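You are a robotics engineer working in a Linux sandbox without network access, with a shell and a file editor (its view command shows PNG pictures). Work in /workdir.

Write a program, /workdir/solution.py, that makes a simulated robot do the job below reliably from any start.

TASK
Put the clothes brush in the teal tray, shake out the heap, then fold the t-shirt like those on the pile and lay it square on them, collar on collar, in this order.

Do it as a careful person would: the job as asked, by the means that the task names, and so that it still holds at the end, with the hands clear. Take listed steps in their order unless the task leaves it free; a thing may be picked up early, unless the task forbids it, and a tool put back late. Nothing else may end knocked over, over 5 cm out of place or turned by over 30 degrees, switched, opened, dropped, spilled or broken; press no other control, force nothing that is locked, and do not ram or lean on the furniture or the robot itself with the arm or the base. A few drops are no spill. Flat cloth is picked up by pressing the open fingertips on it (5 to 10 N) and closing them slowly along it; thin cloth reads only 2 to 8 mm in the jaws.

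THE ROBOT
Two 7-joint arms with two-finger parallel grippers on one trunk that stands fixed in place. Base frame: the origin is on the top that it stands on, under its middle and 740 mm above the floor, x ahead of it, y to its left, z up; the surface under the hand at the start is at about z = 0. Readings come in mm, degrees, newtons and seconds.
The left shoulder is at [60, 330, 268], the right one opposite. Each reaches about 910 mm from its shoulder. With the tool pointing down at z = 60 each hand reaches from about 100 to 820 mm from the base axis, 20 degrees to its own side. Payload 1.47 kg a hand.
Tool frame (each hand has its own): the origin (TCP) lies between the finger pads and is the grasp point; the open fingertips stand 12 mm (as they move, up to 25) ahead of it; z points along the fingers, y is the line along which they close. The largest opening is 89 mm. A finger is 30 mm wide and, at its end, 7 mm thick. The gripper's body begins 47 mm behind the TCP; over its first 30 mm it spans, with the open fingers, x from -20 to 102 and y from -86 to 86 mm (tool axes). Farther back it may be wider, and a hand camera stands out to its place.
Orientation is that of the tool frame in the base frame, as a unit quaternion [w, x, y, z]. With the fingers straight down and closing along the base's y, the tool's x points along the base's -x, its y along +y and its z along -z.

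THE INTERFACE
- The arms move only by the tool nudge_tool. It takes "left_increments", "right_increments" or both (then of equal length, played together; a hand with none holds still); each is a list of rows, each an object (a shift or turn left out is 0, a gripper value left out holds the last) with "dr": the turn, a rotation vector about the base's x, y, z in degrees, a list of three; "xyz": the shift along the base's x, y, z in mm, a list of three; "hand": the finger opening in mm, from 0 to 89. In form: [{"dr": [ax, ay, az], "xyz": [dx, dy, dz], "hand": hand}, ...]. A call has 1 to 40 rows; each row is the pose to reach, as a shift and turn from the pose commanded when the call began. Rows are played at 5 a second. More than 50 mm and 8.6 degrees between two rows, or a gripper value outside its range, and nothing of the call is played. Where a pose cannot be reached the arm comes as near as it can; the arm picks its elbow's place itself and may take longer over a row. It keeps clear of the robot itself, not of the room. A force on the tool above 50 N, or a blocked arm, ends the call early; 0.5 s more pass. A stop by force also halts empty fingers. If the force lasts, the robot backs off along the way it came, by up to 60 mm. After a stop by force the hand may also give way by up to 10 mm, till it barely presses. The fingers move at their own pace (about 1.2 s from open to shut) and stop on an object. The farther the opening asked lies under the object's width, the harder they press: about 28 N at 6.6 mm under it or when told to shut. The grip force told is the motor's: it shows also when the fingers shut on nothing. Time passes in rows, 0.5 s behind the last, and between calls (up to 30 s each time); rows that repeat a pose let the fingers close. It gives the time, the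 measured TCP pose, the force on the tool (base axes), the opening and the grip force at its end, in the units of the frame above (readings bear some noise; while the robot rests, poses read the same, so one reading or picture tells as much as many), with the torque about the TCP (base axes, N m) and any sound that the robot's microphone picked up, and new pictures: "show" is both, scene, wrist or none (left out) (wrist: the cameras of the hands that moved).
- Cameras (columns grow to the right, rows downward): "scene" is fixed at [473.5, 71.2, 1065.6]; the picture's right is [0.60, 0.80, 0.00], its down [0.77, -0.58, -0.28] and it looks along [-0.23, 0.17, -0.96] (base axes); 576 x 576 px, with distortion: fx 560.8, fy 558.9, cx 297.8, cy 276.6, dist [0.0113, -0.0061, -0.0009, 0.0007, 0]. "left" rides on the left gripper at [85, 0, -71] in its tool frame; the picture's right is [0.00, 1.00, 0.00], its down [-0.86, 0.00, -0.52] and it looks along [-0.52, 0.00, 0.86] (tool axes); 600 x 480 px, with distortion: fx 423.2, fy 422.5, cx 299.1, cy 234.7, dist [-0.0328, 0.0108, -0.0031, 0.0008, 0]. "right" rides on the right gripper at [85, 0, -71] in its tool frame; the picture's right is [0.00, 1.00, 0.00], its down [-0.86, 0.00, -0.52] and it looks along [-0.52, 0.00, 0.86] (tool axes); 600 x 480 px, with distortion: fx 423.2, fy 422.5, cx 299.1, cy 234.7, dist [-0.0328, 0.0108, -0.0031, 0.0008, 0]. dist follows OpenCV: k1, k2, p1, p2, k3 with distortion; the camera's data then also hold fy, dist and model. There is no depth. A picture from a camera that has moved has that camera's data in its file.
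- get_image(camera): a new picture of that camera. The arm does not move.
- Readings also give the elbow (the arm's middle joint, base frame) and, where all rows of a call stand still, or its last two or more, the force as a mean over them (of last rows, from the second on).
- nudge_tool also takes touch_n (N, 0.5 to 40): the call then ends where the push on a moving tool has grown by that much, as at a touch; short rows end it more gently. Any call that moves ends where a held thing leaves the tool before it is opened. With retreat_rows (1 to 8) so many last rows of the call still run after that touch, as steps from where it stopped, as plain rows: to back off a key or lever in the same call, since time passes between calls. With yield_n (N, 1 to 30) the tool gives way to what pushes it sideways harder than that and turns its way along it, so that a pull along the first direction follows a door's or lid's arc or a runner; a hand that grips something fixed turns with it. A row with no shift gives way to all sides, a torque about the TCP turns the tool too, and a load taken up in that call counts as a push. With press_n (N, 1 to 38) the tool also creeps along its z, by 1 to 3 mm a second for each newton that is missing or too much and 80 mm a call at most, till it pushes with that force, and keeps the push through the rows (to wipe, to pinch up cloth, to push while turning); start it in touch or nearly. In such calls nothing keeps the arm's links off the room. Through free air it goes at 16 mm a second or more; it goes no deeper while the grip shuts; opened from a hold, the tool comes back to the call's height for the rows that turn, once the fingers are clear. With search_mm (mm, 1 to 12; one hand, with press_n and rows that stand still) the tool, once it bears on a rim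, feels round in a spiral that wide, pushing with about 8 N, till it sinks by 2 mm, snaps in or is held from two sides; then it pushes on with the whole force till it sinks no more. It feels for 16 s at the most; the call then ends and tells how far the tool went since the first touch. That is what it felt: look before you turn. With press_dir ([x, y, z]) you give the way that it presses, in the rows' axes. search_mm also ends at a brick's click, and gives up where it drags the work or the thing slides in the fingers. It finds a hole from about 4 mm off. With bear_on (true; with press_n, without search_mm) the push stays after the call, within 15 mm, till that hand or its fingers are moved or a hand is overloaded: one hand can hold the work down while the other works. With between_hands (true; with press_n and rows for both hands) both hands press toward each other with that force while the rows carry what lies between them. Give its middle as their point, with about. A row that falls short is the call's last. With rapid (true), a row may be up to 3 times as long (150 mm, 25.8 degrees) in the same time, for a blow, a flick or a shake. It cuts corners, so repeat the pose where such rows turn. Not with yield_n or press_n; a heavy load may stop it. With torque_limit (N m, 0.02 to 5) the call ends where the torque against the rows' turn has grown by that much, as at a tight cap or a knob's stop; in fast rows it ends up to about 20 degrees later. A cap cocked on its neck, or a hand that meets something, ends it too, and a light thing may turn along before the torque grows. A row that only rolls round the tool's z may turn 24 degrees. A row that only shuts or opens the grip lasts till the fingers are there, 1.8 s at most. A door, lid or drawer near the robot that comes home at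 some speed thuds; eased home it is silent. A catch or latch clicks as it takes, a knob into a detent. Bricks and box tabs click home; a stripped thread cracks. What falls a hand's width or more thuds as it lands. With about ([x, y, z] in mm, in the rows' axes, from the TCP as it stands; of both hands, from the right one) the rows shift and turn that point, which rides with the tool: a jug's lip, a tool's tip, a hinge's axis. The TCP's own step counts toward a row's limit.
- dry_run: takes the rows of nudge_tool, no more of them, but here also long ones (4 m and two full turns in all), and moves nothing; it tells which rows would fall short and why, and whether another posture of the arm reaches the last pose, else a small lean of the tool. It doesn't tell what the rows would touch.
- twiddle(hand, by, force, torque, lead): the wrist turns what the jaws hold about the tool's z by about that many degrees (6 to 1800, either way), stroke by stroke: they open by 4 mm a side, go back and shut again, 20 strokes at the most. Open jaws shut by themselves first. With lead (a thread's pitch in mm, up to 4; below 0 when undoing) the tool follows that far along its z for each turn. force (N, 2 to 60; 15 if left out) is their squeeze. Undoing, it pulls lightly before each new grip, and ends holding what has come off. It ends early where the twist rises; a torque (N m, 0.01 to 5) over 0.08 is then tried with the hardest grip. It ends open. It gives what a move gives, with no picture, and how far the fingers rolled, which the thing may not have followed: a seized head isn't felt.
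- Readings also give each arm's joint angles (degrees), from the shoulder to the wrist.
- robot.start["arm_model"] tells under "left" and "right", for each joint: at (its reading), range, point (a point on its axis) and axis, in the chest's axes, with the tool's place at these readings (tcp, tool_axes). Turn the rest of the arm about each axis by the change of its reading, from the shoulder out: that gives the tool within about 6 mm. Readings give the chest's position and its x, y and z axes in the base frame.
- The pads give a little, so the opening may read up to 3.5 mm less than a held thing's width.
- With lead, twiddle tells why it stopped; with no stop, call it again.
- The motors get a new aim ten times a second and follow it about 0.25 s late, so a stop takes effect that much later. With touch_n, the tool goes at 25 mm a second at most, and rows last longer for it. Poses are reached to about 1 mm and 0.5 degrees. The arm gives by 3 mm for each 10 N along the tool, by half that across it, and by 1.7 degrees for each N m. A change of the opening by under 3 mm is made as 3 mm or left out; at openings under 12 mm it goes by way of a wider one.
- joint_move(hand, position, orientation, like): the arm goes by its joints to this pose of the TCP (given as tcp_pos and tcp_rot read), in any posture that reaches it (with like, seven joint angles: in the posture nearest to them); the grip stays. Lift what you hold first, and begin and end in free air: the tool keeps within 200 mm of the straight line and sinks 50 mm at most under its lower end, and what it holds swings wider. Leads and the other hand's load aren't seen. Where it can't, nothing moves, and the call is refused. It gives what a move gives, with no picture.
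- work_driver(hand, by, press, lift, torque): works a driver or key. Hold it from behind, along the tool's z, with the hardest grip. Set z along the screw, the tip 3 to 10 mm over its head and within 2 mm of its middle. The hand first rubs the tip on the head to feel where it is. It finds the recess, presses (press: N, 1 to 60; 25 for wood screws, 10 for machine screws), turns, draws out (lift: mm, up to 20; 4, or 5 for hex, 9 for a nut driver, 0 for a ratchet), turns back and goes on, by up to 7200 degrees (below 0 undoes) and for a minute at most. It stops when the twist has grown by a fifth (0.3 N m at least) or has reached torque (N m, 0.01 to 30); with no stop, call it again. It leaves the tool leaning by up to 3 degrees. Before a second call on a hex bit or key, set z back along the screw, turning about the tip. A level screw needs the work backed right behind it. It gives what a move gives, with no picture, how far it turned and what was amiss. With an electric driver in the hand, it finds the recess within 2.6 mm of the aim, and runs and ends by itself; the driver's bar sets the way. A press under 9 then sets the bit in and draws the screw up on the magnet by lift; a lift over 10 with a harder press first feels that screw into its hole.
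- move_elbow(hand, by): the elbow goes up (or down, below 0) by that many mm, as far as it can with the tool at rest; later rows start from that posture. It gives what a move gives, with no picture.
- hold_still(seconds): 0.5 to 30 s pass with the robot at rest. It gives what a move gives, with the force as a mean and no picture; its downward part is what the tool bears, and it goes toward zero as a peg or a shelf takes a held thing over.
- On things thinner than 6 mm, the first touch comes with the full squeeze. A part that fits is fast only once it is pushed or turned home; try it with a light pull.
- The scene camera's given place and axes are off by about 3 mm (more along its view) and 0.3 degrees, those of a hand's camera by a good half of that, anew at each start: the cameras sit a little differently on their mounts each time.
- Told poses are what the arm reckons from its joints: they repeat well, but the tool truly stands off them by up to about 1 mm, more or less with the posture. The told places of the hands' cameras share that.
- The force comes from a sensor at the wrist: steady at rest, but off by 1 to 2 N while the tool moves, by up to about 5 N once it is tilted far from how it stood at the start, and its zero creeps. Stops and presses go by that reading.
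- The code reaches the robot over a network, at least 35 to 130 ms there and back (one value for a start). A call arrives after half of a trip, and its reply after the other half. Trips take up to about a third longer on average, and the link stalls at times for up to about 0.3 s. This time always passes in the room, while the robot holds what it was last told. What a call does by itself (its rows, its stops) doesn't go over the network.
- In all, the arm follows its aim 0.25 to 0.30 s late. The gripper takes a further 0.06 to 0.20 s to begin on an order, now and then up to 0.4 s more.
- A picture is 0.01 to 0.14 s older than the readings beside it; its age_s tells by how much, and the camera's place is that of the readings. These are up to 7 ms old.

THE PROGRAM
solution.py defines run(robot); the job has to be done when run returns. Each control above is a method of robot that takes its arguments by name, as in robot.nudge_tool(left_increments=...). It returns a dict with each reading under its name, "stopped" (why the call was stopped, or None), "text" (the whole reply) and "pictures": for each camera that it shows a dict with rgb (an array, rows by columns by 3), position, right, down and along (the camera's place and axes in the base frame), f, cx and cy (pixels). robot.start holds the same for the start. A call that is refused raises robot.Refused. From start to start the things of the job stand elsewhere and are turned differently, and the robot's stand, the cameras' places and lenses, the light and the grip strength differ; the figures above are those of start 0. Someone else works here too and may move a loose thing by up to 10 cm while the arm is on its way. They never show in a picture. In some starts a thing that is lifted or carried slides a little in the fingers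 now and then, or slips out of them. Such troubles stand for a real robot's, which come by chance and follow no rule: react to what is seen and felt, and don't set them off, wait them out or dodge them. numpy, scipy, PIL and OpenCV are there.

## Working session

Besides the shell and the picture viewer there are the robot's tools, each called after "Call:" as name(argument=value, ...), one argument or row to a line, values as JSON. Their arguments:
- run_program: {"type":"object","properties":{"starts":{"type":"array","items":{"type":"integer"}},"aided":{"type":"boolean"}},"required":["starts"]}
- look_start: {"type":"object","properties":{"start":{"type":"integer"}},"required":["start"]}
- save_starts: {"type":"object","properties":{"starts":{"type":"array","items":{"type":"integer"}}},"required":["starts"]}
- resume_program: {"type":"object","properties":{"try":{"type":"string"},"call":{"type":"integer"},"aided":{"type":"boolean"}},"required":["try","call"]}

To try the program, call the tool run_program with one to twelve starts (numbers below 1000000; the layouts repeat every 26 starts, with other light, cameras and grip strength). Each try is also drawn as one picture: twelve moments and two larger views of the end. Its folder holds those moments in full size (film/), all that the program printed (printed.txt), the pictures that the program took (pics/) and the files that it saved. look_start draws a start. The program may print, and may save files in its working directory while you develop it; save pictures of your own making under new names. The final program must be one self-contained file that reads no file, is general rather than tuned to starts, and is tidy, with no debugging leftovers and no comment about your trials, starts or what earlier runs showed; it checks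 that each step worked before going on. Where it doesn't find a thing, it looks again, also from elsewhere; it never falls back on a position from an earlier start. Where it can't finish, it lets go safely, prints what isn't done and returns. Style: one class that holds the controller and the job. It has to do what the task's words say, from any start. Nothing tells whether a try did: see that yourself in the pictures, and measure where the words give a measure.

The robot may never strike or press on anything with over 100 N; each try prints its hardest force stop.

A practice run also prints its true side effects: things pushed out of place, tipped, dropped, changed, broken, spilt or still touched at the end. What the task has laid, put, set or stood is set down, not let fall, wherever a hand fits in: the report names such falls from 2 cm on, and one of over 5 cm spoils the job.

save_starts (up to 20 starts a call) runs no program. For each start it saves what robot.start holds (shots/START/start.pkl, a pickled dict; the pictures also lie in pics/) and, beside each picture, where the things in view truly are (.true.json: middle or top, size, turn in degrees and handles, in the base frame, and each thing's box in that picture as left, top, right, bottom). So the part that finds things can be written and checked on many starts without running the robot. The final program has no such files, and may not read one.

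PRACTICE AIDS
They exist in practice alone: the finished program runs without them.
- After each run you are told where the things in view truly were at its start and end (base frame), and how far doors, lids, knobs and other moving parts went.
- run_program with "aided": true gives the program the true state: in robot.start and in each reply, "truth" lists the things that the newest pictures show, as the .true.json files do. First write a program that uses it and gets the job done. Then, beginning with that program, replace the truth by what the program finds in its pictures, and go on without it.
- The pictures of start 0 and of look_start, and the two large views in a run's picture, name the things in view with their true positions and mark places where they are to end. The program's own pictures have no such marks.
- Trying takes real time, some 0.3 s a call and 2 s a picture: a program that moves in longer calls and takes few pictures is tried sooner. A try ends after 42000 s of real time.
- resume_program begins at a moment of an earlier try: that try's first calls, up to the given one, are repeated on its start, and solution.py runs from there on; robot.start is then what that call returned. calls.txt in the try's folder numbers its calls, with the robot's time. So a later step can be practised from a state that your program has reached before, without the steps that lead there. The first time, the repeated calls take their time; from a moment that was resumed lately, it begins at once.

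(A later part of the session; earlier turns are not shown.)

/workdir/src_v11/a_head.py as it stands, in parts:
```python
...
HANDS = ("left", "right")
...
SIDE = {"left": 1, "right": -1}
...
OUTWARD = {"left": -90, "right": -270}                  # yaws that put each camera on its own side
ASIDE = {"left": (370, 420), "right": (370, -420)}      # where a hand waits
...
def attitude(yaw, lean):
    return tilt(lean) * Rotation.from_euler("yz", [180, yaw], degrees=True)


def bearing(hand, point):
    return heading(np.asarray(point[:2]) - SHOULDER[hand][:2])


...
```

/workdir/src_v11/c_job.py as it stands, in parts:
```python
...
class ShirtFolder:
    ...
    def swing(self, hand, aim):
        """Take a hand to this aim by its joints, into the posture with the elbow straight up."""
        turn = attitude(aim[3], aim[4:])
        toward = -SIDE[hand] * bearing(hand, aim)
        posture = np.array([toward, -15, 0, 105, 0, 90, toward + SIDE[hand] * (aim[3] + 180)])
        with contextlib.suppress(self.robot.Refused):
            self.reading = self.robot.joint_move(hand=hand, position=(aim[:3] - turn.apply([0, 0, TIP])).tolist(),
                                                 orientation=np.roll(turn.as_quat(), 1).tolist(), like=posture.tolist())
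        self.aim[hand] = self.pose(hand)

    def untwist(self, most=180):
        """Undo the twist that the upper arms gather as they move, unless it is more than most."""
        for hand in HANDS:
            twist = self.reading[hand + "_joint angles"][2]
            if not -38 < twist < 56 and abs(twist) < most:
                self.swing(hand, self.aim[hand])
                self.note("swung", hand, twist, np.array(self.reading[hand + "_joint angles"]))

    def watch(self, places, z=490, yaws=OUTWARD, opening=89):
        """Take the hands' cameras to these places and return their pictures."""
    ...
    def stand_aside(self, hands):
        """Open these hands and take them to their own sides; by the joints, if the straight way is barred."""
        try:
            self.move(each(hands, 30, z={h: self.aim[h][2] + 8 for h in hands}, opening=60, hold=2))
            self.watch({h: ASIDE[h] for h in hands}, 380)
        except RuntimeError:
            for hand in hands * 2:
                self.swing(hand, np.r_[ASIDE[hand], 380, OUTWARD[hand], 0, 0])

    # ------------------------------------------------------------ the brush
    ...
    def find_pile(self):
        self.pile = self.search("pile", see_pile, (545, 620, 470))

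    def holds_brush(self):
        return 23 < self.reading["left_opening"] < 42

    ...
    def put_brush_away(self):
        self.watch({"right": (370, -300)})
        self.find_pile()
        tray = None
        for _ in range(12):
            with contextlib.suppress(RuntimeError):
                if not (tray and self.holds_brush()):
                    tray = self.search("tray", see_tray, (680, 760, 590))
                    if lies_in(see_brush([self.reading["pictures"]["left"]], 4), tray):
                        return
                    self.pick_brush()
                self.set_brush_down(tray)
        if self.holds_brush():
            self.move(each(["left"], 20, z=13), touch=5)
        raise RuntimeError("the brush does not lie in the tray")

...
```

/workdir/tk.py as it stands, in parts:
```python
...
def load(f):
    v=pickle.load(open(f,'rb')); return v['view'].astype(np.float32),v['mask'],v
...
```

```bash
cd /workdir; sed -n 420,700p src/c_job.py; cat src/a_head.py | sed -n 1,149p; cat mkfinal.py
```

```text
        return None

    def unroll_cuffs(self, frame, hands):
        """Pass the fingers just over the sleeve on each hand's side, to push its turned-back cuff out."""
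        starts = {h: from_frame(frame, 362, SIDE[h] * 105) for h in hands}
        ends = {h: from_frame(frame, 336, SIDE[h] * 255) for h in hands}
        yaws = choose_yaws(starts, {h: left_of(frame[1]) for h in hands})
        self.move(each(hands, 100, at=starts, z=108, yaw=yaws, opening=16), each(hands, 40, z=28), each(hands, 12, z=8))
        self.move(each(hands, 20, at=ends), touch=5)
        self.note("stroked")
        self.move(each(hands, 40, z=90))

    def spread_out(self):
        """Shake out the heap and regrasp the shirt until it lies open; return its mask and frame."""
        done, regrasps, cuff_tries = [None], 0, 0
        for count in range(self.ROUNDS):
            view, mask = self.look()
            frame = match_shirt(view, mask)
            face_up, late = shows_front(view, mask, frame), self.reading["t"] > self.LAST_CALL
            edges = sorted(clear_edges(mask, frame),
                           key=lambda edge: edge[0] + 25 * (edge[1] == done[-1] and edge[0] > 5))
            self.note("state", view, mask, edges[0][2], edges[0][1], np.round(edges[0][0]), frame)
            cuffs = {}
            if self.shaken and not face_up and lies_open(view, mask, frame, max(1, 0.6 + count / 10)):
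                cuffs, regrasps, cuff_tries = turned_cuffs(view, mask, frame), 0, cuff_tries + 1
                self.note("cuffs", cuffs)
                if not cuffs or cuff_tries > 3 or count > self.ROUNDS - 5 or late:
                    return mask, frame
            if self.reading["t"] > self.LAST_CALL + 150:
                break
            if cuffs or done[-2:] == ["hem", "hem"]:    # a lay by the shoulders draws out pleats, and turns cuffs up
                edges.sort(key=lambda edge: edge[1] != "shoulders")
            try:
                if cuffs and all(cuffs.values()) and done[-1] != "cuffs":
                    self.unroll_cuffs(frame, list(cuffs))
                    done.append("cuffs")
                    continue
                ways = (self.regrasp(mask, frame, face_up, name, ends)
                        for doubt, name, ends in edges if self.shaken and doubt < 80 and regrasps < 6)
                done.append(next(filter(None, ways), None))
                regrasps += 1
                if not done[-1]:
                    self.shake_out(mask)
                    self.shaken, regrasps = True, 0
            except RuntimeError as trouble:
                self.note("trouble", trouble)
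                self.let_go()
        raise RuntimeError("the t-shirt does not lie open")

    # ------------------------------------------------------------ folding

    def turn_over(self, held, inward, ways, landings, rise, **pinch):
        """Pinch these points, carry each its way inward in an arc, and stroke it flat there."""
        lines = {h: inward for h in held}
        self.pinch(held, lines, choose_yaws(held, lines), **pinch)
        self.move(*[each(held, 45, at={h: held[h] + inward * ways[h] / 2 * (1 - np.cos(angle)) for h in held},
                         z={h: landings[h] + 0.38 * ways[h] * np.sin(angle) for h in held})
                    for angle in np.radians((35, 70, 105, 140, 165, 180))])
        self.note("landed")
        self.release(inward, held, 38, rise)

    def fold_in(self, mask, frame, side, tips, landings):
        """Fold the cloth at these points of its edge (per hand) in to the pile's width."""
        inward = -side * left_of(frame[1])
        held = {h: grip_point(mask, tip) + 14 * inward for h, tip in tips.items()}
        for hand in held:
            while np.linalg.norm(held[hand] - SHOULDER[OTHER[hand]][:2]) < 203:   # clear of the other arm's foot
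                held[hand] = held[hand] + 3 * frame[1]
        ways = {}
        for hand in held:
            along, across = in_frame(frame, held[hand])
            width = self.pile["width"] + (7 if along > 150 else -7)     # the hem is to hide under the shoulders
            ways[hand] = max(2 * side * across - width - landings[hand] / 4, 20)
        self.turn_over(held, inward, ways, landings, 2)

    def fold_sides(self, mask, frame):
        """Fold both sides in, sleeves and all; return the mask of the strip."""
        for hand, landing in zip(HANDS, (13, 18)):
            side, other = SIDE[hand], OTHER[hand]
            tips = {hand: outermost(mask, frame, side, 300, 440),
                    other: from_frame(frame, *HEM_CORNER * (1, side) + (-8, side * 8))}
            self.fold_in(mask, frame, side, tips, {hand: landing, other: 12})
            view, mask = self.look()
            self.note("side", view, mask, [], frame)
        for hand in HANDS * 2:
            tip = outermost(mask, frame, SIDE[hand], 0, 500)
            if abs(in_frame(frame, tip)[1]) > self.pile["width"] / 2 + 23:
                self.fold_in(mask, frame, SIDE[hand], {hand: tip}, {hand: 14})
                view, mask = self.look()
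                self.note("tucked", view, mask, [], frame)
        self.check_sides(mask, frame)
        return mask

    def check_sides(self, mask, frame):
        """The upper half, which will show, must have the pile's width, with the collar in the middle."""
        sides = profile(in_frame(frame, GRID[mask]), 0, range(280, 430, 20)) * (-1, 1)
        error = abs(sides - self.pile["width"] / 2 - 2).max()
        self.note("sides", error)
        if not error < 20 + self.leeway:
            raise RuntimeError("the t-shirt's sides are not folded straight")

    def fold_in_half(self, mask, frame):
        """Lay the hem on the shoulders."""
        cloth = in_frame(frame, GRID[mask])
        right, left = np.nanmedian(profile(cloth, 0, (20, 30, 40)), 0)
        middle, half = (left + right) / 2, max((left - right) / 2 - 31, 74)
        stations = {h: middle + SIDE[h] * half for h in HANDS}
        hem = np.nanmedian(profile(cloth, 1, range(-70, 71, 14))[:, 0])
        edges = {h: profile(cloth, 1, [stations[h]], 12)[0, 0] for h in HANDS}
        if not all(abs(edge) < 50 for edge in edges.values()):
            raise RuntimeError("the hem is not where it was laid")
        grips = {h: max(edges[h], hem) + 26 for h in HANDS}
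        self.turn_over({h: from_frame(frame, grips[h], stations[h]) for h in HANDS}, frame[1],
                       {h: COLLAR + 10 + (edges[h] + hem) / 2 - 2 * grips[h] for h in HANDS},
                       {h: 19 for h in HANDS}, 4, top=6, opening=44)

    # ------------------------------------------------------------ stacking

    def plan_grips(self, frame):
        """Check the folded shirt; return the places by its fold where the hands are to hold it."""
        view, mask = self.look()
        self.note("packet", view, mask, [], frame)
        self.check_sides(mask, frame)
        cloth = in_frame(frame, GRID[mask])
        right, left = np.median(profile(cloth, 0, range(280, 430, 15)), 0)
        middle, half = (left + right) / 2, max((left - right) / 2 - 26, 76)
        stations = middle + np.array([half, -half])
        folds = profile(cloth, 1, stations, 10)[:, 0]
        self.note("plan", folds, stations, cloth[:, 0].max())
        if not (abs(folds - 258).max() < 22 + self.leeway and abs(folds[0] - folds[1]) < 24 + self.leeway):
            raise RuntimeError("the t-shirt is not folded in half squarely")
        return {h: np.array([fold + 32, station]) for h, fold, station in zip(HANDS, folds, stations)}

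    def scoop(self, held, up, yaws, opening=46):
        """Rest one fingertip of each hand on the folded shirt and bring the other up to it from below."""
        def leg(gap, step, rise=0, **more):
            slope = min(np.degrees(np.arcsin(9.5 / (gap + 7))), 14)
            run, fall = direction(slope)
            z = max(8, (gap + 7) * fall - 1.5) - gap / 2 * fall - (gap - 18) ** 2 / 440
            return each(step=step, at={h: held[h] - up * gap / 2 * run for h in HANDS}, z=z + rise, yaw=yaws,
                        lean=slope * up * (1 - rise / 120), **more)

        self.move(leg(opening, 100, 120, opening=opening), leg(opening, 40, 30), leg(opening, 15, 3), leg(opening, 15))
        self.note("pressed")
        self.move(*[leg(gap, 15, opening=gap) for gap in range(opening - 6, 11, -6)], leg(7, 15, opening=0, hold=2))
        self.note("scooped")
        self.check_hold()

    def stack(self, frame):
        """Lift the folded shirt by its fold and lay it face up on the pile, collar end first."""
        grips = self.plan_grips(frame)
        self.find_pile()
        up, axis = frame[1], direction(heading(self.pile["axis"]) - self.SETTLING)
        depths = {h: COLLAR - grips[h][0] for h in HANDS}
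        centre = np.mean([*grips.values()], 0)
        start = self.pile["middle"] - axis * (COLLAR - centre[0] + 9) / 2

        def over_mat(level, height):
            return each(step=40, at={h: from_frame(frame, COLLAR - level * depths[h], grips[h][1]) for h in HANDS},
                        z={h: 12 + height * depths[h] for h in HANDS}, lean=11 * level * up)

        def over_pile(level, height, step, ahead=0, above=0, **more):
            places = {h: from_frame((start, axis), level * depths[h] + ahead, grips[h][1] - centre[1]) for h in HANDS}
            leans = {h: np.linalg.norm(lean_to_reach(h, np.r_[places[h], PILE_TOP + above])) for h in HANDS}
            return each(step=step, at=places, yaw={h: yaws[h] + turn for h in HANDS},
                        z={h: PILE_TOP + height * depths[h] + above + level * leans[h] / 4 for h in HANDS}, **more)

        held, turn = {h: from_frame(frame, *grips[h]) for h in HANDS}, wrap(heading(axis) - heading(up))
        yaws = choose_yaws(held, {h: up for h in HANDS}, turn, pair(start, heading(left_of(axis)), 160))
        self.scoop(held, up, yaws)
        self.move(over_mat(0.94, 0.2), over_mat(0.6, 0.68), over_mat(0.15, 0.95), over_mat(0.05, 1.3))
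        self.check_hold()
        self.note("lifted")
        self.stacked = True
        self.move(over_pile(0, 1, 40, -22, 40, hold=3))
        self.check_hold()
        self.note("above")
        self.move(over_pile(0, 1, 20, -22, -12), over_pile(0.5, 0.58, 30), over_pile(0.7, 0.38, 30),
                  over_pile(1, 0, 15, -22, 36))
        self.note("down")
        self.move(over_pile(1, 0, 7, -2, 36, opening=40), over_pile(1, 0, 12, 24, 28), over_pile(1, 0, 35, 24, 80))

    def press_on_stack(self, spots):
        """Press lightly on the top shirt at these spots (per hand) of the pile's frame."""
        places = {h: from_frame(self.pile["frame"], *spots[h]) for h in spots}
        leans = {h: np.linalg.norm(lean_to_reach(h, np.r_[places[h], PILE_TOP])) for h in spots}
        yaws = choose_yaws(places, {h: self.pile["axis"] for h in spots})
        self.move(each(spots, 100, at=places, z={h: min(self.aim[h][2], 190) for h in spots}, yaw=yaws, opening=30),
                  each(spots, 40, z=PILE_TOP + 45), each(spots, 12, z={h: PILE_TOP + 14 + leans[h] / 4 for h in spots}))
        self.move(each(spots, z=self.feel_down(spots, 4, PILE_TOP + 3)))
        self.note("patted")

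    def pat_flat(self):
        """Pat the top shirt along its sides and its middle, so that its humps give way."""
        for along in (85, 30, -25, -70):
            self.press_on_stack({h: (along, SIDE[h] * 72) for h in HANDS})
            self.move(each(step=40, z=PILE_TOP + 80))
        self.watch({"right": (370, -100)}, 350)
        for along in (60, 0):
            self.press_on_stack({"left": (along, 0)})
            self.move(each(["left"], 40, z=PILE_TOP + 80))

    def nudge_stack(self, shift):
        """Press on the top shirt with both hands and draw it by this shift, given in the pile's frame."""
        self.press_on_stack({h: (-55 if shift[0] < -6 else 75, SIDE[h] * 72) for h in HANDS})
        ends = {h: from_frame((self.aim[h][:2], self.pile["axis"]), *shift + 4 * unit(shift)) for h in HANDS}
        self.move(each(step=9, at=ends), each(step=35, z=PILE_TOP + 80))

    def square_up(self):
        """Pat the shirt flat, bring its print over the pile's, and check that it lies smooth and square."""
        frame = self.pile["frame"]
        with contextlib.suppress(RuntimeError):
            self.pat_flat()
        for nudges_left in (2, 1, 0):
            self.watch({"right": (370, -100)}, 350)
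            view = top_view(self.watch_from_above(frame[0]), PILE_TOP + 16)
            mask = blobs(morph(cloth_mask(view), cv2.MORPH_OPEN, 8))[0]
            shift = in_frame((print_middle(view, mask), frame[1]), self.pile["print"]) - (10, 0)
            self.note("final", view, mask, [], frame, 0, -shift)
            if not (nudges_left and 7 < np.linalg.norm(shift) < 60):
                break
            self.nudge_stack(shift)
        cloth = in_frame(frame, GRID[mask])
        spill = (abs(cloth) - (self.pile["length"] / 2, self.pile["width"] / 2)).max()
        sides, ends = (abs(profile(cloth, axis, range(-90, 91, 10))).T for axis in (0, 1))
        askew = np.max([rim.max() - np.median(rim) for rim in (*sides, *ends)])
        sticking_out = np.max([bulge(rim) for rim in sides])
        self.note("checked", spill, askew, sticking_out, shift, creased(view, mask, frame, -5, 100, 85))
        if not (np.all([spill, askew, sticking_out, *abs(shift)] < self.leeway + np.array([29, 15, 8, 15, 15]))
                and creased(view, mask, frame, -5, 100, 85) < 1.5):
            raise RuntimeError("the t-shirt does not lie neat and square on the pile")

    def take_back(self):
        """Bring the shirt back from the pile to the mat, unless a part of it lies there."""
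        try:
            self.look()
        except RuntimeError:
            self.stand_aside(["right"])
            self.pinch_corner("left", from_frame(self.pile["frame"], -40, -30), self.pile["axis"], PILE_TOP + 16)
            self.let_go()

    def fold_and_stack(self):
        for attempt in range(self.ATTEMPTS):
            try:
                if self.stacked:
                    self.take_back()
                mask, frame = self.spread_out()
                self.stacked = False
                self.leeway = 3 * attempt + 100 * (attempt == self.ATTEMPTS - 1 or self.reading["t"] > self.LAST_CALL)
                self.fold_in_half(self.fold_sides(mask, frame), frame)
                self.stack(frame)
                self.leeway = 3 * attempt
                return self.square_up()
            except RuntimeError as trouble:
                self.note("trouble", trouble)
                if attempt == self.ATTEMPTS - 1 or self.reading["t"] > self.LAST_CALL:
                    raise
                self.let_go()

    def run(self):
        steps = [("put the brush in the tray", self.put_brush_away),
                 ("shake out the t-shirt, fold it and lay it on the pile", self.fold_and_stack)]
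        for number, (_, step) in enumerate(steps):
            try:
                step()
            except (RuntimeError, ValueError, self.robot.Refused) as trouble:
                self.let_go()
                print(f"Not done: {'; '.join(name for name, _ in steps[number:])} ({trouble})")
                return


def run(robot):
    ShirtFolder(robot).run()
"""Put the brush in its tray, shake out the t-shirt, fold it and lay it on the pile.

Lengths are in mm and angles in degrees, in the base frame. All seeing is done in top views: the
hand cameras' pictures, projected on a level plane and scaled so that the bare table reads white.
"""
import contextlib
import itertools
import re

import cv2
import numpy as np
from scipy.ndimage import map_coordinates
from scipy.spatial.transform import Rotation
from scipy.stats import theilslopes

HANDS = ("left", "right")
OTHER = {"left": "right", "right": "left"}
SIDE = {"left": 1, "right": -1}
SHOULDER = {"left": np.array([60.0, 330.0, 268.0]), "right": np.array([60.0, -330.0, 268.0])}
OUTWARD = {"left": -90, "right": -270}                  # yaws that put each camera on its own side
ASIDE = {"left": (370, 420), "right": (370, -420)}      # where a hand waits

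TIP = 24.5                          # the fingertips stand this far ahead of the TCP
PILE_TOP = 50

CELL = 2.0                          # size of a top view's pixel
CORNER = np.array([40.0, -440.0])   # place of a top view's first pixel
GRID = np.stack(np.meshgrid(np.arange(40, 680, CELL), np.arange(-440, 820, CELL)), -1)

# The flat shirt, as (up from the hem, to the left of its middle line).
HEM_CORNER, ARMPIT, CUFF, SHOULDER_END = np.array([(0, 172), (282, 176), (360, 270), (435, 149.0)])
MIRROR = np.array([1, -1])
HALF = np.array([(0, 0), HEM_CORNER, ARMPIT, (268, 208), CUFF, SHOULDER_END, (470, 68), (482, 56), (465, 25)])
SHIRT = np.vstack([HALF, HALF[::-1] * MIRROR])
PRINT = np.array([(272, -20), (272, 20), (300, 29), (340, 20), (382, 0), (340, -20), (300, -29)])
SEAMS = [np.array(seam) * (1, side) for side in (1, -1) for seam in (
    [(18, 0), (18, 165)], [ARMPIT, (320, 150), (370, 143), SHOULDER_END], [(465, 72), (450, 45), (446, 0)])]
HEM_LINE, SIDE_LINE = np.array([(50, 172), HEM_CORNER, (0, 0)]), np.array([(20, 172), (260, 176)])
SHOULDER_LINE, CUFF_LINE = np.array([(420, 173), SHOULDER_END, (455, 103)]), np.array([(330, 250), CUFF, (378, 241)])
LOWER_BODY = np.array([(150, 174), HEM_CORNER, HEM_CORNER * MIRROR, (150, -174)])
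COLLAR_LINE, COLLAR = np.array([SHOULDER_END, (465, 80)]), 476
SHIRT_AREA = 172000.0


# ---------------------------------------------------------------- geometry

def unit(v):
    return np.asarray(v, float) / max(np.linalg.norm(v), 1e-9)


def left_of(v):
    """The vector turned by a quarter turn, anticlockwise."""
    return np.array([-v[1], v[0]])


def heading(v):
    return np.degrees(np.arctan2(v[1], v[0]))


def direction(angle):
    return np.array([np.cos(np.radians(angle)), np.sin(np.radians(angle))])


def wrap(angle, period=360):
    return (angle + period / 2) % period - period / 2


def tilt(lean):
    """The turn that swings a downward tool toward the level vector lean, by its length."""
    return Rotation.from_rotvec([lean[1], -lean[0], 0], degrees=True)


def attitude(yaw, lean):
    return tilt(lean) * Rotation.from_euler("yz", [180, yaw], degrees=True)


def bearing(hand, point):
    return heading(np.asarray(point[:2]) - SHOULDER[hand][:2])


def lean_to_reach(hand, point):
    """The least lean with which the hand gets to a point far from or close to its shoulder."""
    offset = np.asarray(point, float) - SHOULDER[hand]
    radius = np.hypot(*offset[:2])
    if radius < 220:
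        return unit(offset[:2]) * (radius - 220) / 4.7
    angles = np.radians(np.arange(0, 91))
    along = radius * np.sin(angles) - offset[2] * np.cos(angles) - 247 - TIP
    across = np.abs(radius * np.cos(angles) + offset[2] * np.sin(angles)) - 76
    wrist = np.hypot(along, across)
    return unit(offset[:2]) * (np.argmax(wrist < 615) if wrist.min() < 615 else wrist.argmin())


def level_line(hand, point, wish):
    """The closing line nearest to wish on which both fingertips touch, however the hand must lean."""
    lean = lean_to_reach(hand, np.r_[point, 0])
    lines = (direction(heading(wish) + turn) for turn in sorted(range(-90, 91, 3), key=abs))
    return next(line for line in lines if abs(line @ lean) < 4)


def choose_yaws(points, closings, turn=0.0, ends=None, beside=None):
    """Yaws for closing along these lines that suit the wrists and keep the cameras apart.

    The hands go on to the points ends, turning by turn on the way; beside is where an idle hand is.
    """
    ends = ends or points

    def cost(yaws):
        twists = [abs(yaws[h] + t - bearing(h, p[h]) + 180) for h in points
                  for p, t in ((points, 0), (ends, turn))]
        total = sum(twist + 20 * max(0, twist - 165) for twist in twists)
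        if len(points) == 2:
            left, right = ([points[h] - k * direction(yaws[h]) for k in (0, 85)] for h in HANDS)
            gap = min(np.linalg.norm(a - b) for a in left for b in right)
            total += 100 * max(0, 125 - gap)
        elif beside is not None:
            total += sum(100 * max(0, 140 - np.linalg.norm(points[h] - 85 * direction(yaws[h]) - beside))
                         for h in points)
        return total

    options = [wrap(heading(closings[h]) - 90, 180) + np.arange(-540, 181, 180) for h in points]
    return min((dict(zip(points, yaws)) for yaws in itertools.product(*options)), key=cost)


def each(hands=HANDS, step=70, hold=0, **goal):
    """A leg with the same goal for these hands; a value may also be given per hand, as a dict."""
    leg = {h: {k: v[h] if isinstance(v, dict) else v for k, v in goal.items()} for h in hands}
    return {**leg, "step": step, "hold": hold}


def pair(middle, angle, span):
    """Places of two hands, span apart about middle; angle points from the right to the left."""
    return {h: np.asarray(middle) + SIDE[h] * span / 2 * direction(angle) for h in HANDS}


def assignments(ends):
    """The ways to give an edge's two ends to the hands without crossing the arms."""
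    ways = sorted((dict(zip(HANDS, order)) for order in (ends, ends[::-1])),
                  key=lambda way: way["right"][1] - way["left"][1])
    return [way for way in ways if abs(wrap(heading(way["left"] - way["right"]) - 90)) < 112
            and all(140 < np.linalg.norm(way[h] - SHOULDER[h][:2]) < 790
                    and np.linalg.norm(way[h] - SHOULDER[OTHER[h]][:2]) > 185 for h in HANDS)]


def airing_place(angle):
    """Where two hands hold the shirt up: toward the nearer hand's side, to keep the arms apart."""
    return np.array([400, -20 - 80 * np.cos(np.radians(angle))])


"""solution.py = the sources without the development notes"""
import re
s=''.join(open('/workdir/src/%s.py'%n).read() for n in ('a_head','b_see','c_job'))
s=s.replace('    def note(self, *words):\n        pass\n\n','')
s=re.sub(r'except RuntimeError as trouble:\n\s+self\.note\("trouble", trouble\)\n','except RuntimeError:\n',s)
s=re.sub(r'^ +self\.note\(.*\)\n','',s,flags=re.M)
s=re.sub(r'view, mask = self\.look\(\)\n(?=( +for hand in HANDS \* 2| +self\.check_sides))','_, mask = self.look()\n',s)
assert 'note' not in s
open('/workdir/solution.py','w').write(s)
```

View /workdir/runs/032_start202/film.png

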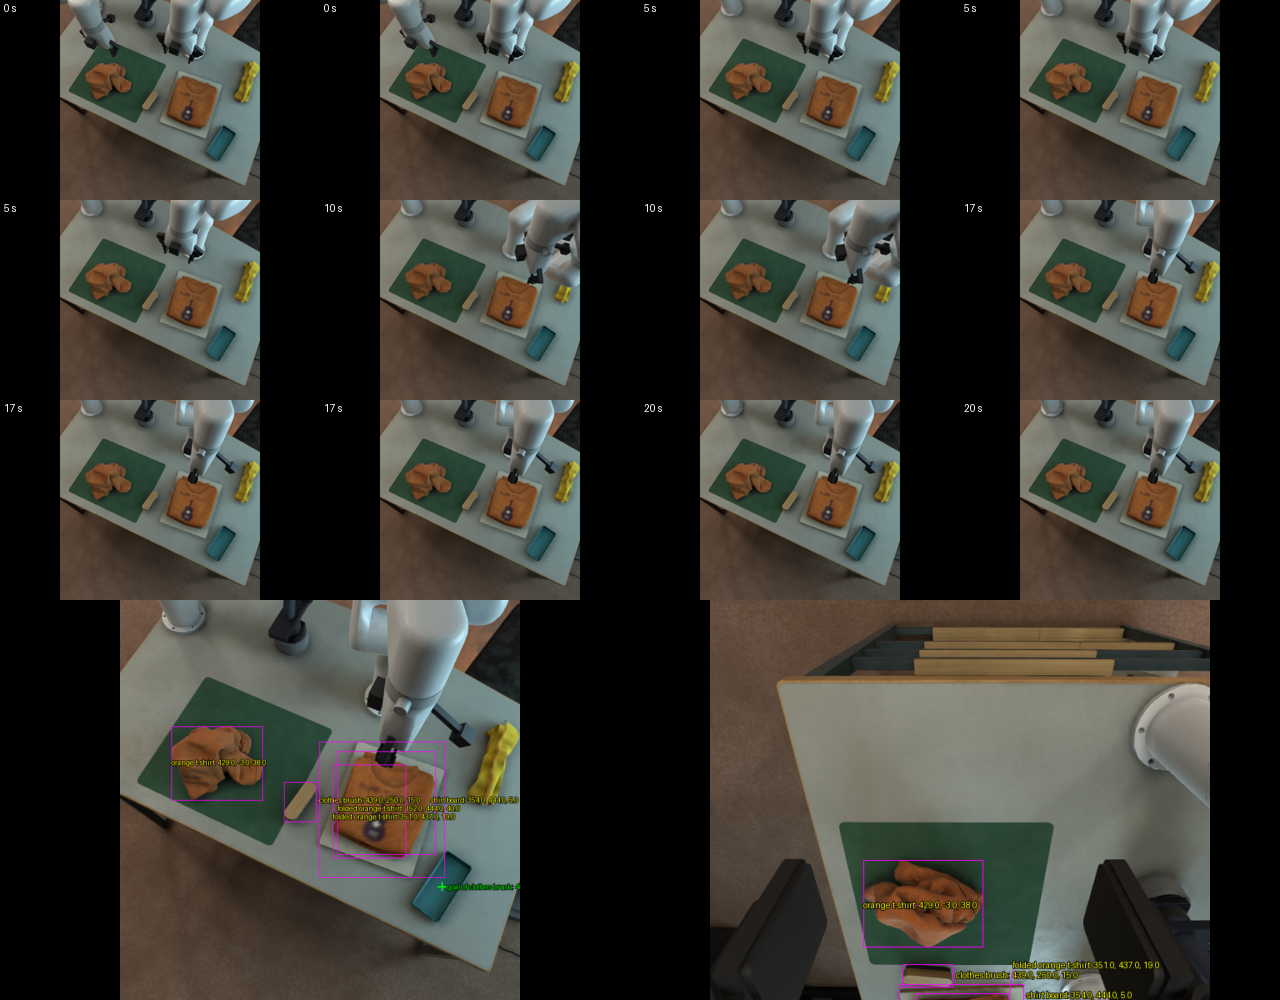

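Call:
save_starts(
  starts=[202],
)

```text
shots/202: start.pkl, pics/000_scene.true.json, pics/000_right.true.json, pics/000_left.true.json
```

```bash
cd /workdir; python3 - <<'E'
import pickle,glob,json,numpy as np
np.set_printoptions(precision=1,suppress=True,linewidth=200)
s=pickle.load(open('shots/202/start.pkl','rb'))
print(s['text'])
for f in sorted(glob.glob('runs/032_start202/pics/*.json')):
    j=json.load(open(f)); print(f.split('/')[-1],{k:np.round(j[k],2).tolist() for k in ('position','right','along') if k in j})
print()
for d in sorted(glob.glob('shots/*'),key=lambda d:int(d.split('/')[1])):
    s=pickle.load(open(d+'/start.pkl','rb'))
    n=int(d.split('/')[1])
    print(n,n%26,np.array(s['left_tcp_pos']),np.array(s['left_joint angles']),np.array(s['right_tcp_pos']),np.array(s['right_joint angles']))
E
python3 - <<'E'
import cv2,numpy as np
ims=[cv2.imread('/workdir/runs/032_start202/pics/%s.png'%n) for n in ('000_left','004_left','005_left','007_left')]
cv2.imwrite('/workdir/tmp/a.png',np.vstack([np.hstack(ims[:2]),np.hstack(ims[2:])]))
E
sed -n 1,140p src/b_see.py
```

```text
t: 0.0
left_tcp_pos: [324.0, 330.6, 361.1]
left_tcp_rot: [0.0, 0.0, 1.0, 0.001]
left_force: [0.0, 0.0, 0.0]
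left_torque: [0.0, 0.0, 0.0]
left_opening: 88.8
left_gripper_force: 0.0
left_joint angles: [53.1, -51.7, -29.5, 128.3, -23.0, 98.8, -149.9]
left_elbow: [-40.1, 507.0, 485.0]
right_tcp_pos: [390.1, 34.1, 287.3]
right_tcp_rot: [0.001, -0.001, 1.0, 0.0]
right_force: [0.0, 0.0, 0.0]
right_torque: [0.0, 0.0, 0.0]
right_opening: 88.8
right_gripper_force: 0.2
right_joint angles: [43.2, 2.4, 4.8, 104.3, -0.3, 73.1, -132.1]
right_elbow: [104.0, -283.0, 559.0]
chest position: [-0.1, 0.0, 267.9]
chest axes: [[1.0, 0.0, 0.0], [0.0, 1.0, 0.0], [0.0, 0.0, 1.0]]
000_left.json {'position': [239.2, 330.1, 431.5], 'right': [-0.0, 1.0, 0.0], 'along': [0.52, 0.0, -0.86]}
000_right.json {'position': [304.5, 34.2, 358.7], 'right': [-0.0, 1.0, 0.0], 'along': [0.52, 0.0, -0.85]}
000_scene.json {'position': [716.3, 455.3, 1056.2], 'right': [-0.43, 0.9, 0.0], 'along': [-0.3, -0.14, -0.94]}
002_right.json {'position': [369.7, -385.5, 585.6], 'right': [-1.0, -0.0, -0.0], 'along': [0.0, 0.52, -0.85]}
004_left.json {'position': [318.7, 519.1, 494.7], 'right': [0.81, 0.58, -0.0], 'along': [0.3, -0.42, -0.85]}
005_left.json {'position': [318.4, 519.8, 495.1], 'right': [0.81, 0.58, -0.0], 'along': [0.3, -0.42, -0.86]}
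007_left.json {'position': [316.6, 519.4, 502.6], 'right': [0.81, 0.58, 0.0], 'along': [0.3, -0.42, -0.86]}
007_right.json {'position': [370.1, -443.6, 536.1], 'right': [-1.0, -0.0, 0.0], 'along': [-0.0, 0.51, -0.86]}

0 0 [364.6 547.1 337.1] [-55.2 -21.3  16.1 119.2   5.8  81.3 139. ] [389.2  44.  315.8] [  44.7    3.7    4.1   98.2   -0.3   78.1 -131.1]
1 1 [418.  485.7 318.2] [-69.2 -22.8  37.7 119.3  14.   79.4 143.7] [386.2  64.2 333.8] [  47.     6.6    3.6   91.7   -0.5   81.8 -129.3]
2 2 [355.5 533.4 361.7] [-44.3 -23.    7.6 117.3   2.9  85.6 142.4] [384.8  75.3 345.8] [  47.     8.3    4.8   87.6   -0.7   84.  -128.2]
3 3 [433.3 447.7 306.8] [-30.5 -17.4  11.2 121.4   3.4  75.7 159.3] [461.8  30.4 338.7] [  35.3   12.7    7.8   83.1   -1.7   84.3 -137. ]
4 4 [396.7 512.3 303. ] [-35.4 -18.8   5.9 123.5   2.   75.2 149.7] [462.8  15.  342.1] [  32.7   10.8    9.1   85.1   -1.7   84.3 -138.2]
5 5 [311.4 455.8 377.5] [-51.6 -39.1  15.6 124.5   9.8  93.4 141.3] [462.3  22.7 337.2] [  33.    11.7    9.6   84.8   -1.9   83.7 -137.5]
6 6 [400.9 507.9 340.9] [-48.3 -19.2  17.2 116.7   5.6  81.7 147.2] [386.9  59.8 323.9] [  42.8    5.9    7.7   94.2   -0.8   79.9 -129.4]
7 7 [373.5 498.9 350.5] [-38.6 -23.8   8.  119.7   3.2  83.9 148.4] [461.7  29.5 320.6] [  35.    12.3    8.1   86.6   -1.9   81.4 -136.9]
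8 8 [365.7 526.5 378. ] [-55.3 -22.7  17.3 113.5   6.6  88.2 140.6] [498.   21.5 273.2] [  27.8   17.1   13.    88.2   -3.9   75.1 -138.7]
9 9 [200.7 704.7 357.9] [-88.2 -15.5  15.9 111.    4.2  84.1 106.8] [390.8  28.3 325.4] [  15.9    1.9   32.    99.1   -1.1   79.3 -131.9]
10 10 [381.6 433.4 315.6] [-44.4 -29.9  20.7 128.4  10.2  80.  151.9] [388.5  46.1 278.9] [  42.5    4.2    6.6  103.6   -0.5   72.3 -130.8]
11 11 [383.9 471.4 325.9] [-35.7 -24.8   9.7 124.5   4.1  80.1 152.4] [389.7  37.9 327.2] [  44.     2.9    4.3   97.3   -0.2   79.9 -131.7]
12 12 [403.7 497.7 328.1] [-33.3 -18.9   6.1 119.4   2.   79.3 152.1] [462.9   4.4 355.8] [  30.4    9.7   10.6   84.3   -1.8   86.1 -139.1]
13 13 [358.2 395.  373.9] [-48.1 -36.8  23.5 122.   13.8  92.3 151.7] [386.2  65.7 335.6] [  46.9    6.9    3.9   91.    -0.4   82.1 -129.1]
14 14 [186.3 710.1 354.8] [-96.8 -16.2  21.2 111.6   5.8  83.6 103. ] [461.1  37.5 272.3] [  36.1   13.2    7.2   93.3   -1.7   73.6 -136.4]
15 15 [384.1 441.2 344.1] [-60.8 -32.   30.7 122.4  15.8  86.  144.8] [390.   34.3 350.8] [  43.8    2.8    4.1   93.5   -0.2   83.7 -132. ]
16 16 [394.6 515.5 270. ] [-33.3 -18.2   3.8 128.4   1.3  69.7 149.9] [386.5  64.4 319.5] [  43.4    6.5    7.5   94.2   -0.9   79.4 -128.9]
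17 17 [384.7 537.8 342.3] [-49.7 -18.7  14.2 116.5   4.6  81.7 143.1] [528.   11.5 271.7] [  19.3   21.8   21.4   82.9   -8.    76.8 -138.9]
18 18 [327.4 471.9 376.7] [-44.4 -33.7  11.  122.2   6.1  90.9 144.8] [316.1  53.4 372.7] [  51.7   -2.8    4.4   96.3    0.2   86.5 -123.9]
19 19 [389.9 527.5 299.2] [-37.7 -18.4   5.9 123.8   1.9  74.6 147.3] [387.2  57.8 333.7] [  45.5    5.8    4.6   92.7   -0.4   81.6 -129.8]
20 20 [376.1 518.7 334. ] [-45.5 -22.   11.9 120.8   4.5  80.9 144.8] [462.3  20.2 349.8] [  33.2   11.6    9.    82.8   -1.6   85.7 -137.7]
21 21 [415.8 432.5 372.2] [-57.6 -24.9  31.7 113.1  12.7  88.5 151.2] [388.6  48.  338.3] [  44.5    4.4    4.8   93.6   -0.4   82.  -130.7]
22 22 [389.6 532.5 291.1] [-38.2 -17.9   5.8 124.7   1.8  73.1 146.8] [462.4  18.4 343.8] [  33.    11.3    9.1   84.2   -1.8   84.7 -137.9]
23 23 [422.9 481.6 295. ] [-68.  -22.   38.5 122.6  14.   75.4 144.8] [316.8  48.1 375.3] [  49.1   -3.5    6.4   96.6    0.4   86.9 -124.5]
24 24 [392.3 457.2 326.7] [-43.3 -25.4  17.8 123.9   7.6  80.5 151.6] [386.8  63.7 315.6] [  45.7    6.4    4.9   95.    -0.5   78.7 -129.2]
25 25 [387.  404.3 294. ] [-55.1 -34.9  32.7 132.   18.4  78.8 149. ] [389.3  43.  321.4] [  44.3    3.6    4.4   97.4   -0.3   79.1 -131.2]
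50 24 [393.6 457.1 372.5] [-61.7 -27.5  30.2 115.1  13.5  89.2 145.4] [387.1  56.3 321. ] [  45.3    5.4    4.7   95.3   -0.4   79.5 -129.8]
202 20 [324.  330.6 361.1] [  53.1  -51.7  -29.5  128.3  -23.    98.8 -149.9] [390.1  34.1 287.3] [  43.2    2.4    4.8  104.3   -0.3   73.1 -132.1]
# ---------------------------------------------------------------- seeing

def project(picture, points):
    """Columns and rows at which the picture shows these points."""
    rays = points - np.asarray(picture["position"], float)
    depth = np.maximum(rays @ np.asarray(picture["along"]), 1e-3)
    x = np.clip(rays @ np.asarray(picture["right"]) / depth, -2, 2)
    y = np.clip(rays @ np.asarray(picture["down"]) / depth, -2, 2)
    k1, k2, p1, p2, k3 = picture.get("dist", [0] * 5)
    r2 = x * x + y * y
    gain = 1 + r2 * (k1 + r2 * (k2 + r2 * k3))
    u = picture["f"] * (x * gain + 2 * p1 * x * y + p2 * (r2 + 2 * x * x)) + picture["cx"]
    v = picture.get("fy", picture["f"]) * (y * gain + p1 * (r2 + 2 * y * y) + 2 * p2 * x * y)
    return np.where(r2 < 2, u, -1), v + picture["cy"]


def top_view(pictures, height):
    """Log colours of the plane at this height, relative to the table; NaN where it is unseen."""
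    points = np.dstack([GRID, np.full(GRID.shape[:2], height)])
    view = np.full(points.shape, np.nan, np.float32)
    nearest = np.full(GRID.shape[:2], np.inf)
    for picture in pictures:
        rows, columns = picture["rgb"].shape[:2]
        u, v = project(picture, points)
        seen = (u > 1) & (u < columns - 2) & (v > 1) & (v < rows - 2)
        seen &= (v < 0.6 * rows) | (abs(u - columns / 2) < columns / 6)   # above or between fingers
        colours = np.log(4 + cv2.remap(np.asarray(picture["rgb"], np.float32), u.astype(np.float32),
                                       v.astype(np.float32), cv2.INTER_LINEAR))
        red, yellow = hues(colours)
        table = seen & (GRID[..., 0] < 590) & (abs(red + 0.05) < 0.14) & (abs(yellow - 0.08) < 0.18)
        colours -= np.median(colours[table], 0) if table.sum() > 200 else (4.55, 4.6, 4.53)
        distance = np.linalg.norm(GRID - picture["position"][:2], axis=-1)
        better = seen & (distance < nearest)
        view[better], nearest[better] = colours[better], distance[better]
    return view


def hues(view):
    """How much redder than green, and how much greener than blue, each pixel is."""
    smooth = cv2.GaussianBlur(view, (3, 3), 0)
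    return smooth[..., 0] - smooth[..., 1], smooth[..., 1] - smooth[..., 2]


def morph(mask, operation, size):
    kernel = cv2.getStructuringElement(cv2.MORPH_ELLIPSE, (int(size / CELL) | 1,) * 2)
    return cv2.morphologyEx(mask.astype(np.uint8), operation, kernel) > 0


def blobs(mask):
    """The mask's connected parts with their holes filled, the largest first."""
    contours = cv2.findContours(mask.astype(np.uint8), cv2.RETR_EXTERNAL, cv2.CHAIN_APPROX_NONE)[0]
    return [cv2.drawContours(np.zeros(mask.shape, np.uint8), [c], 0, 1, -1) > 0
            for c in sorted(contours, key=cv2.contourArea, reverse=True)[:6]]


def print_mask(view):
    red, yellow = hues(view)
    purple = (red > 0.1) & (yellow < 0.05) & (view[..., 1] < -0.3) & (GRID[..., 0] < 595)
    return morph(purple, cv2.MORPH_OPEN, 6)


def table_edge(view):
    """How far ahead the table ends."""
    bare = np.nan_to_num(view[..., 2], nan=-9) > -0.4
    ends = GRID[0, -1 - bare[:, ::-1].argmax(1), 0]
    ends = ends[bare.any(1) & (ends > 560) & (ends < 650)]
    return np.median(ends) if len(ends) else 560


def cloth_mask(view, pale=True):
    """Orange cloth with its print. Pale takes in what daylight bleaches, but also wood on the table."""
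    red, yellow = hues(view)
    orange = (red > 0.3) & (red + yellow > 0.68)
    if pale:
        on_table = (GRID[..., 0] < table_edge(view) - 6) & (GRID[..., 1] > -365)
        orange |= (red > 0.22) & (red + yellow > 0.42) & on_table
    orange = morph(orange, cv2.MORPH_OPEN, 6)
    printed = morph(print_mask(view), cv2.MORPH_DILATE, 10) & morph(orange, cv2.MORPH_CLOSE, 90)
    return morph(orange | printed, cv2.MORPH_CLOSE, 6)


def brush_masks(view):
    """Where the brush's wood shows clearly, where it shows at least faintly, and where its bristles do."""
    red, yellow = hues(view)
    on_table = (GRID[..., 0] > 140) & (GRID[..., 0] < 606)
    faint = (red > 0.08) & (red < 0.38) & (red + yellow > 0.23) & (yellow > 0.08) & (yellow < 0.55) & on_table
    bristles = (red > -0.22) & (red < 0.12) & (yellow < 0.16) & (view[..., 1] < -0.75) & on_table
    return faint & (yellow > 0.16), faint, bristles


def tray_mask(view):
    red, yellow = hues(view)
    return morph((red < -0.35) & (yellow < 0.04), cv2.MORPH_OPEN, 6)


def sample(image, points):
    """The image's values at these places of the plane."""
    cells = (np.asarray(points) - CORNER) / CELL
    return map_coordinates(image.astype(np.float32), [cells[..., 1], cells[..., 0]], order=1)


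def rectangle(mask):
    """The smallest rectangle round a mask: middle, long axis, length and width."""
    box = cv2.boxPoints(cv2.minAreaRect(GRID[mask].astype(np.float32))).astype(float)
    short, long = sorted((box[1] - box[0], box[2] - box[1]), key=np.linalg.norm)
    return {"middle": box.mean(0), "axis": unit(long), "length": np.linalg.norm(long) + CELL,
            "width": np.linalg.norm(short) + CELL}


def find_rectangle(mask, lengths, widths):
    """The largest well filled part of the mask with a length and a width in these ranges."""
    for blob in blobs(mask):
        box = rectangle(blob)
        if (lengths[0] < box["length"] < lengths[1] and widths[0] < box["width"] < widths[1]
                and blob.sum() * CELL ** 2 > 0.7 * box["length"] * box["width"]):
            return box
    return None


def see_brush(pictures, base=0):
    """The brush by its wooden back or, if it has tipped over, by the back's edge or by its bristles."""
    wood, faint, bristles = brush_masks(top_view(pictures, base + 28))
    both = morph(faint | bristles, cv2.MORPH_CLOSE, 6)
    return (find_rectangle(morph(wood, cv2.MORPH_OPEN, 14), (92, 135), (24, 54))
            or find_rectangle(morph(both, cv2.MORPH_OPEN, 14), (98, 123), (27, 54))
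            or find_rectangle(morph(faint, cv2.MORPH_OPEN, 10), (98, 123), (13, 40))
            or find_rectangle(morph(bristles, cv2.MORPH_OPEN, 14), (92, 115), (22, 45)))


def see_tray(pictures):
    return find_rectangle(tray_mask(top_view(pictures, 18)), (148, 180), (64, 92))


def lies_in(brush, tray):
    if not brush:
        return False
    along, across = abs(in_frame((tray["middle"], tray["axis"]), brush["middle"]))
    return along < 28 and across < 22 and abs(brush["axis"] @ tray["axis"]) > 0.94
```

View /workdir/tmp/a.png

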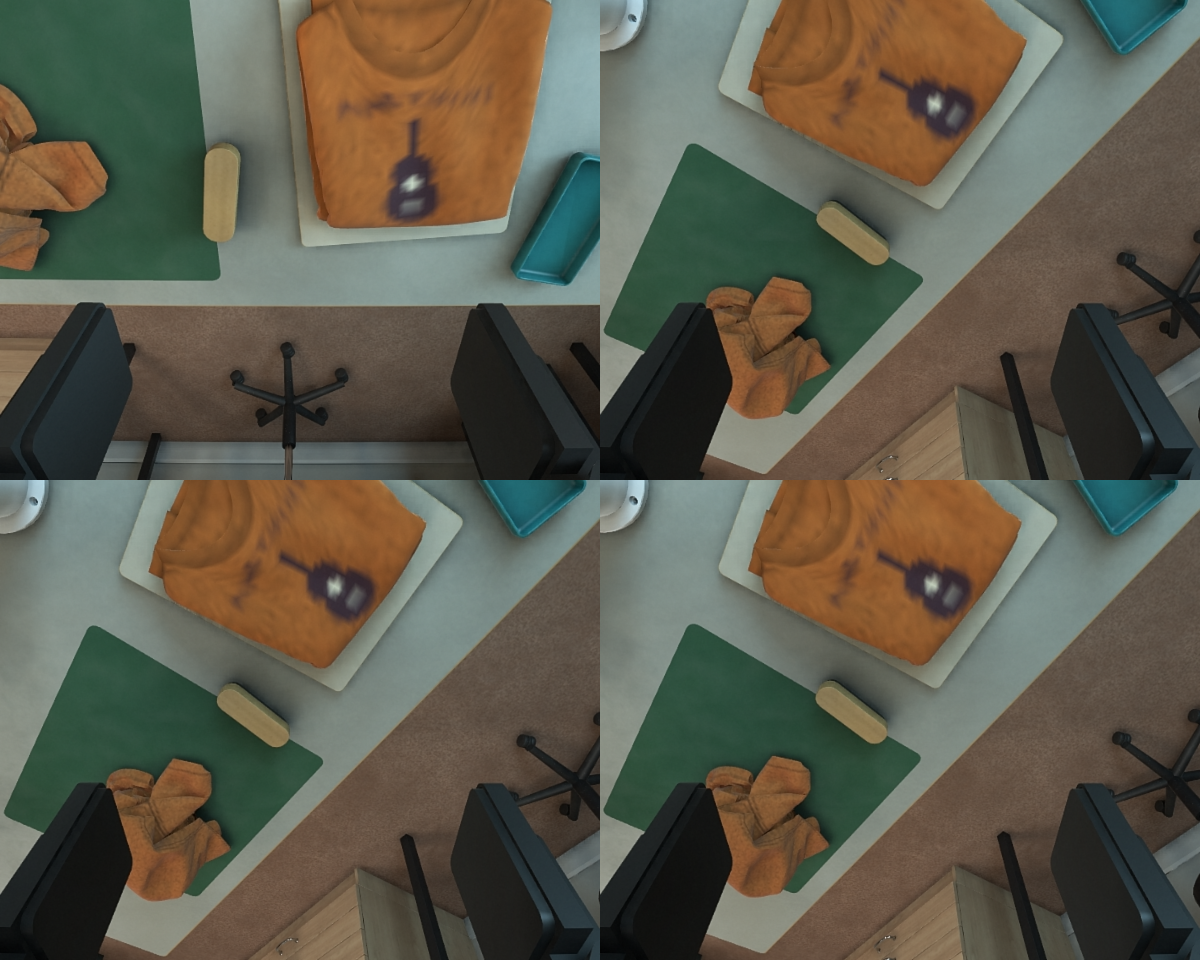

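```bash
cd /workdir; python3 - <<'E'
p='src/a_head.py'; s=open(p).read()
old='''def lean_to_reach(hand, point):'''
new='''def usual_posture(hand, aim):
    """Roughly the joint angles with which a hand is at this aim with its elbow straight up."""
    toward = -SIDE[hand] * bearing(hand, aim)
    return np.array([toward, -15, 0, 105, 0, 90, toward + SIDE[hand] * (aim[3] + 180)])


def lean_to_reach(hand, point):'''
assert s.count(old)==1; open(p,'w').write(s.replace(old,new))
p='src/c_job.py'; s=open(p).read()
def rep(old,new):
    global s
    assert s.count(old)==1,old
    s=s.replace(old,new)
rep('''        """Take a hand to this aim by its joints, into the posture with the elbow straight up."""
        turn = attitude(aim[3], aim[4:])
        toward = -SIDE[hand] * bearing(hand, aim)
        posture = np.array([toward, -15, 0, 105, 0, 90, toward + SIDE[hand] * (aim[3] + 180)])
''','''        """Take a hand to this aim by its joints, into the usual posture."""
        turn, posture = attitude(aim[3], aim[4:]), usual_posture(hand, aim)
''')
rep('''    def untwist(self, most=180):''','''    def swing_aside(self, hand):
        self.swing(hand, np.r_[ASIDE[hand], 380, OUTWARD[hand], 0, 0])

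    def untwist(self, most=180):''')
rep('''            for hand in hands * 2:
                self.swing(hand, np.r_[ASIDE[hand], 380, OUTWARD[hand], 0, 0])
''','''            for hand in hands * 2:
                self.swing_aside(hand)
''')
rep('''    def holds_brush(self):''','''    def get_ready(self):
        """Find the pile. An arm that starts in an odd posture, or gets stuck, is first swung aside."""
        for oddest in (60, 0, 0):
            for hand in HANDS:
                if abs(self.reading[hand + "_joint angles"] - usual_posture(hand, self.aim[hand])).max() > oddest:
                    self.swing_aside(hand)
            with contextlib.suppress(RuntimeError):
                self.watch({"right": (370, -300)})
                return self.find_pile()
        raise RuntimeError("the pile could not be found")

    def holds_brush(self):''')
rep('''        self.watch({"right": (370, -300)})
        self.find_pile()
        tray = None
''','''        self.get_ready()
        tray = None
''')
open(p,'w').write(s)
E
python3 mkfinal.py; mkdir -p src_v12; cp src/{a_head,b_see,c_job}.py src_v12/; cp solution.py src_v12/final.py; diff src_v11/final.py solution.py; md5sum solution.py; cat src/e_var.py
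```

```text
80a81,86
> def usual_posture(hand, aim):
>     """Roughly the joint angles with which a hand is at this aim with its elbow straight up."""
>     toward = -SIDE[hand] * bearing(hand, aim)
>     return np.array([toward, -15, 0, 105, 0, 90, toward + SIDE[hand] * (aim[3] + 180)])
> 
> 
593,596c599,600
<         """Take a hand to this aim by its joints, into the posture with the elbow straight up."""
<         turn = attitude(aim[3], aim[4:])
<         toward = -SIDE[hand] * bearing(hand, aim)
<         posture = np.array([toward, -15, 0, 105, 0, 90, toward + SIDE[hand] * (aim[3] + 180)])
---
>         """Take a hand to this aim by its joints, into the usual posture."""
>         turn, posture = attitude(aim[3], aim[4:]), usual_posture(hand, aim)
601a606,608
>     def swing_aside(self, hand):
>         self.swing(hand, np.r_[ASIDE[hand], 380, OUTWARD[hand], 0, 0])
> 
632c639
<                 self.swing(hand, np.r_[ASIDE[hand], 380, OUTWARD[hand], 0, 0])
---
>                 self.swing_aside(hand)
651a659,669
>     def get_ready(self):
>         """Find the pile. An arm that starts in an odd posture, or gets stuck, is first swung aside."""
>         for oddest in (60, 0, 0):
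>             for hand in HANDS:
>                 if abs(self.reading[hand + "_joint angles"] - usual_posture(hand, self.aim[hand])).max() > oddest:
>                     self.swing_aside(hand)
>             with contextlib.suppress(RuntimeError):
>                 self.watch({"right": (370, -300)})
>                 return self.find_pile()
>         raise RuntimeError("the pile could not be found")
> 
689,690c707
<         self.watch({"right": (370, -300)})
<         self.find_pile()
---
>         self.get_ready()
8990e6021918680c842a1323411f2386  solution.py
def variant(j,n):
    if os.environ.get('MOCKFLAT'):
        def flat():
            view,mask=j.look(); frame=match_shirt(view,mask); j.unroll_cuffs(frame,HANDS); j.look(); j.unroll_cuffs(frame,['right']); view,mask=j.look(); return mask,frame
        j.spread_out=flat
        j.check_sides=lambda *a: None
        j.ATTEMPTS=1
```

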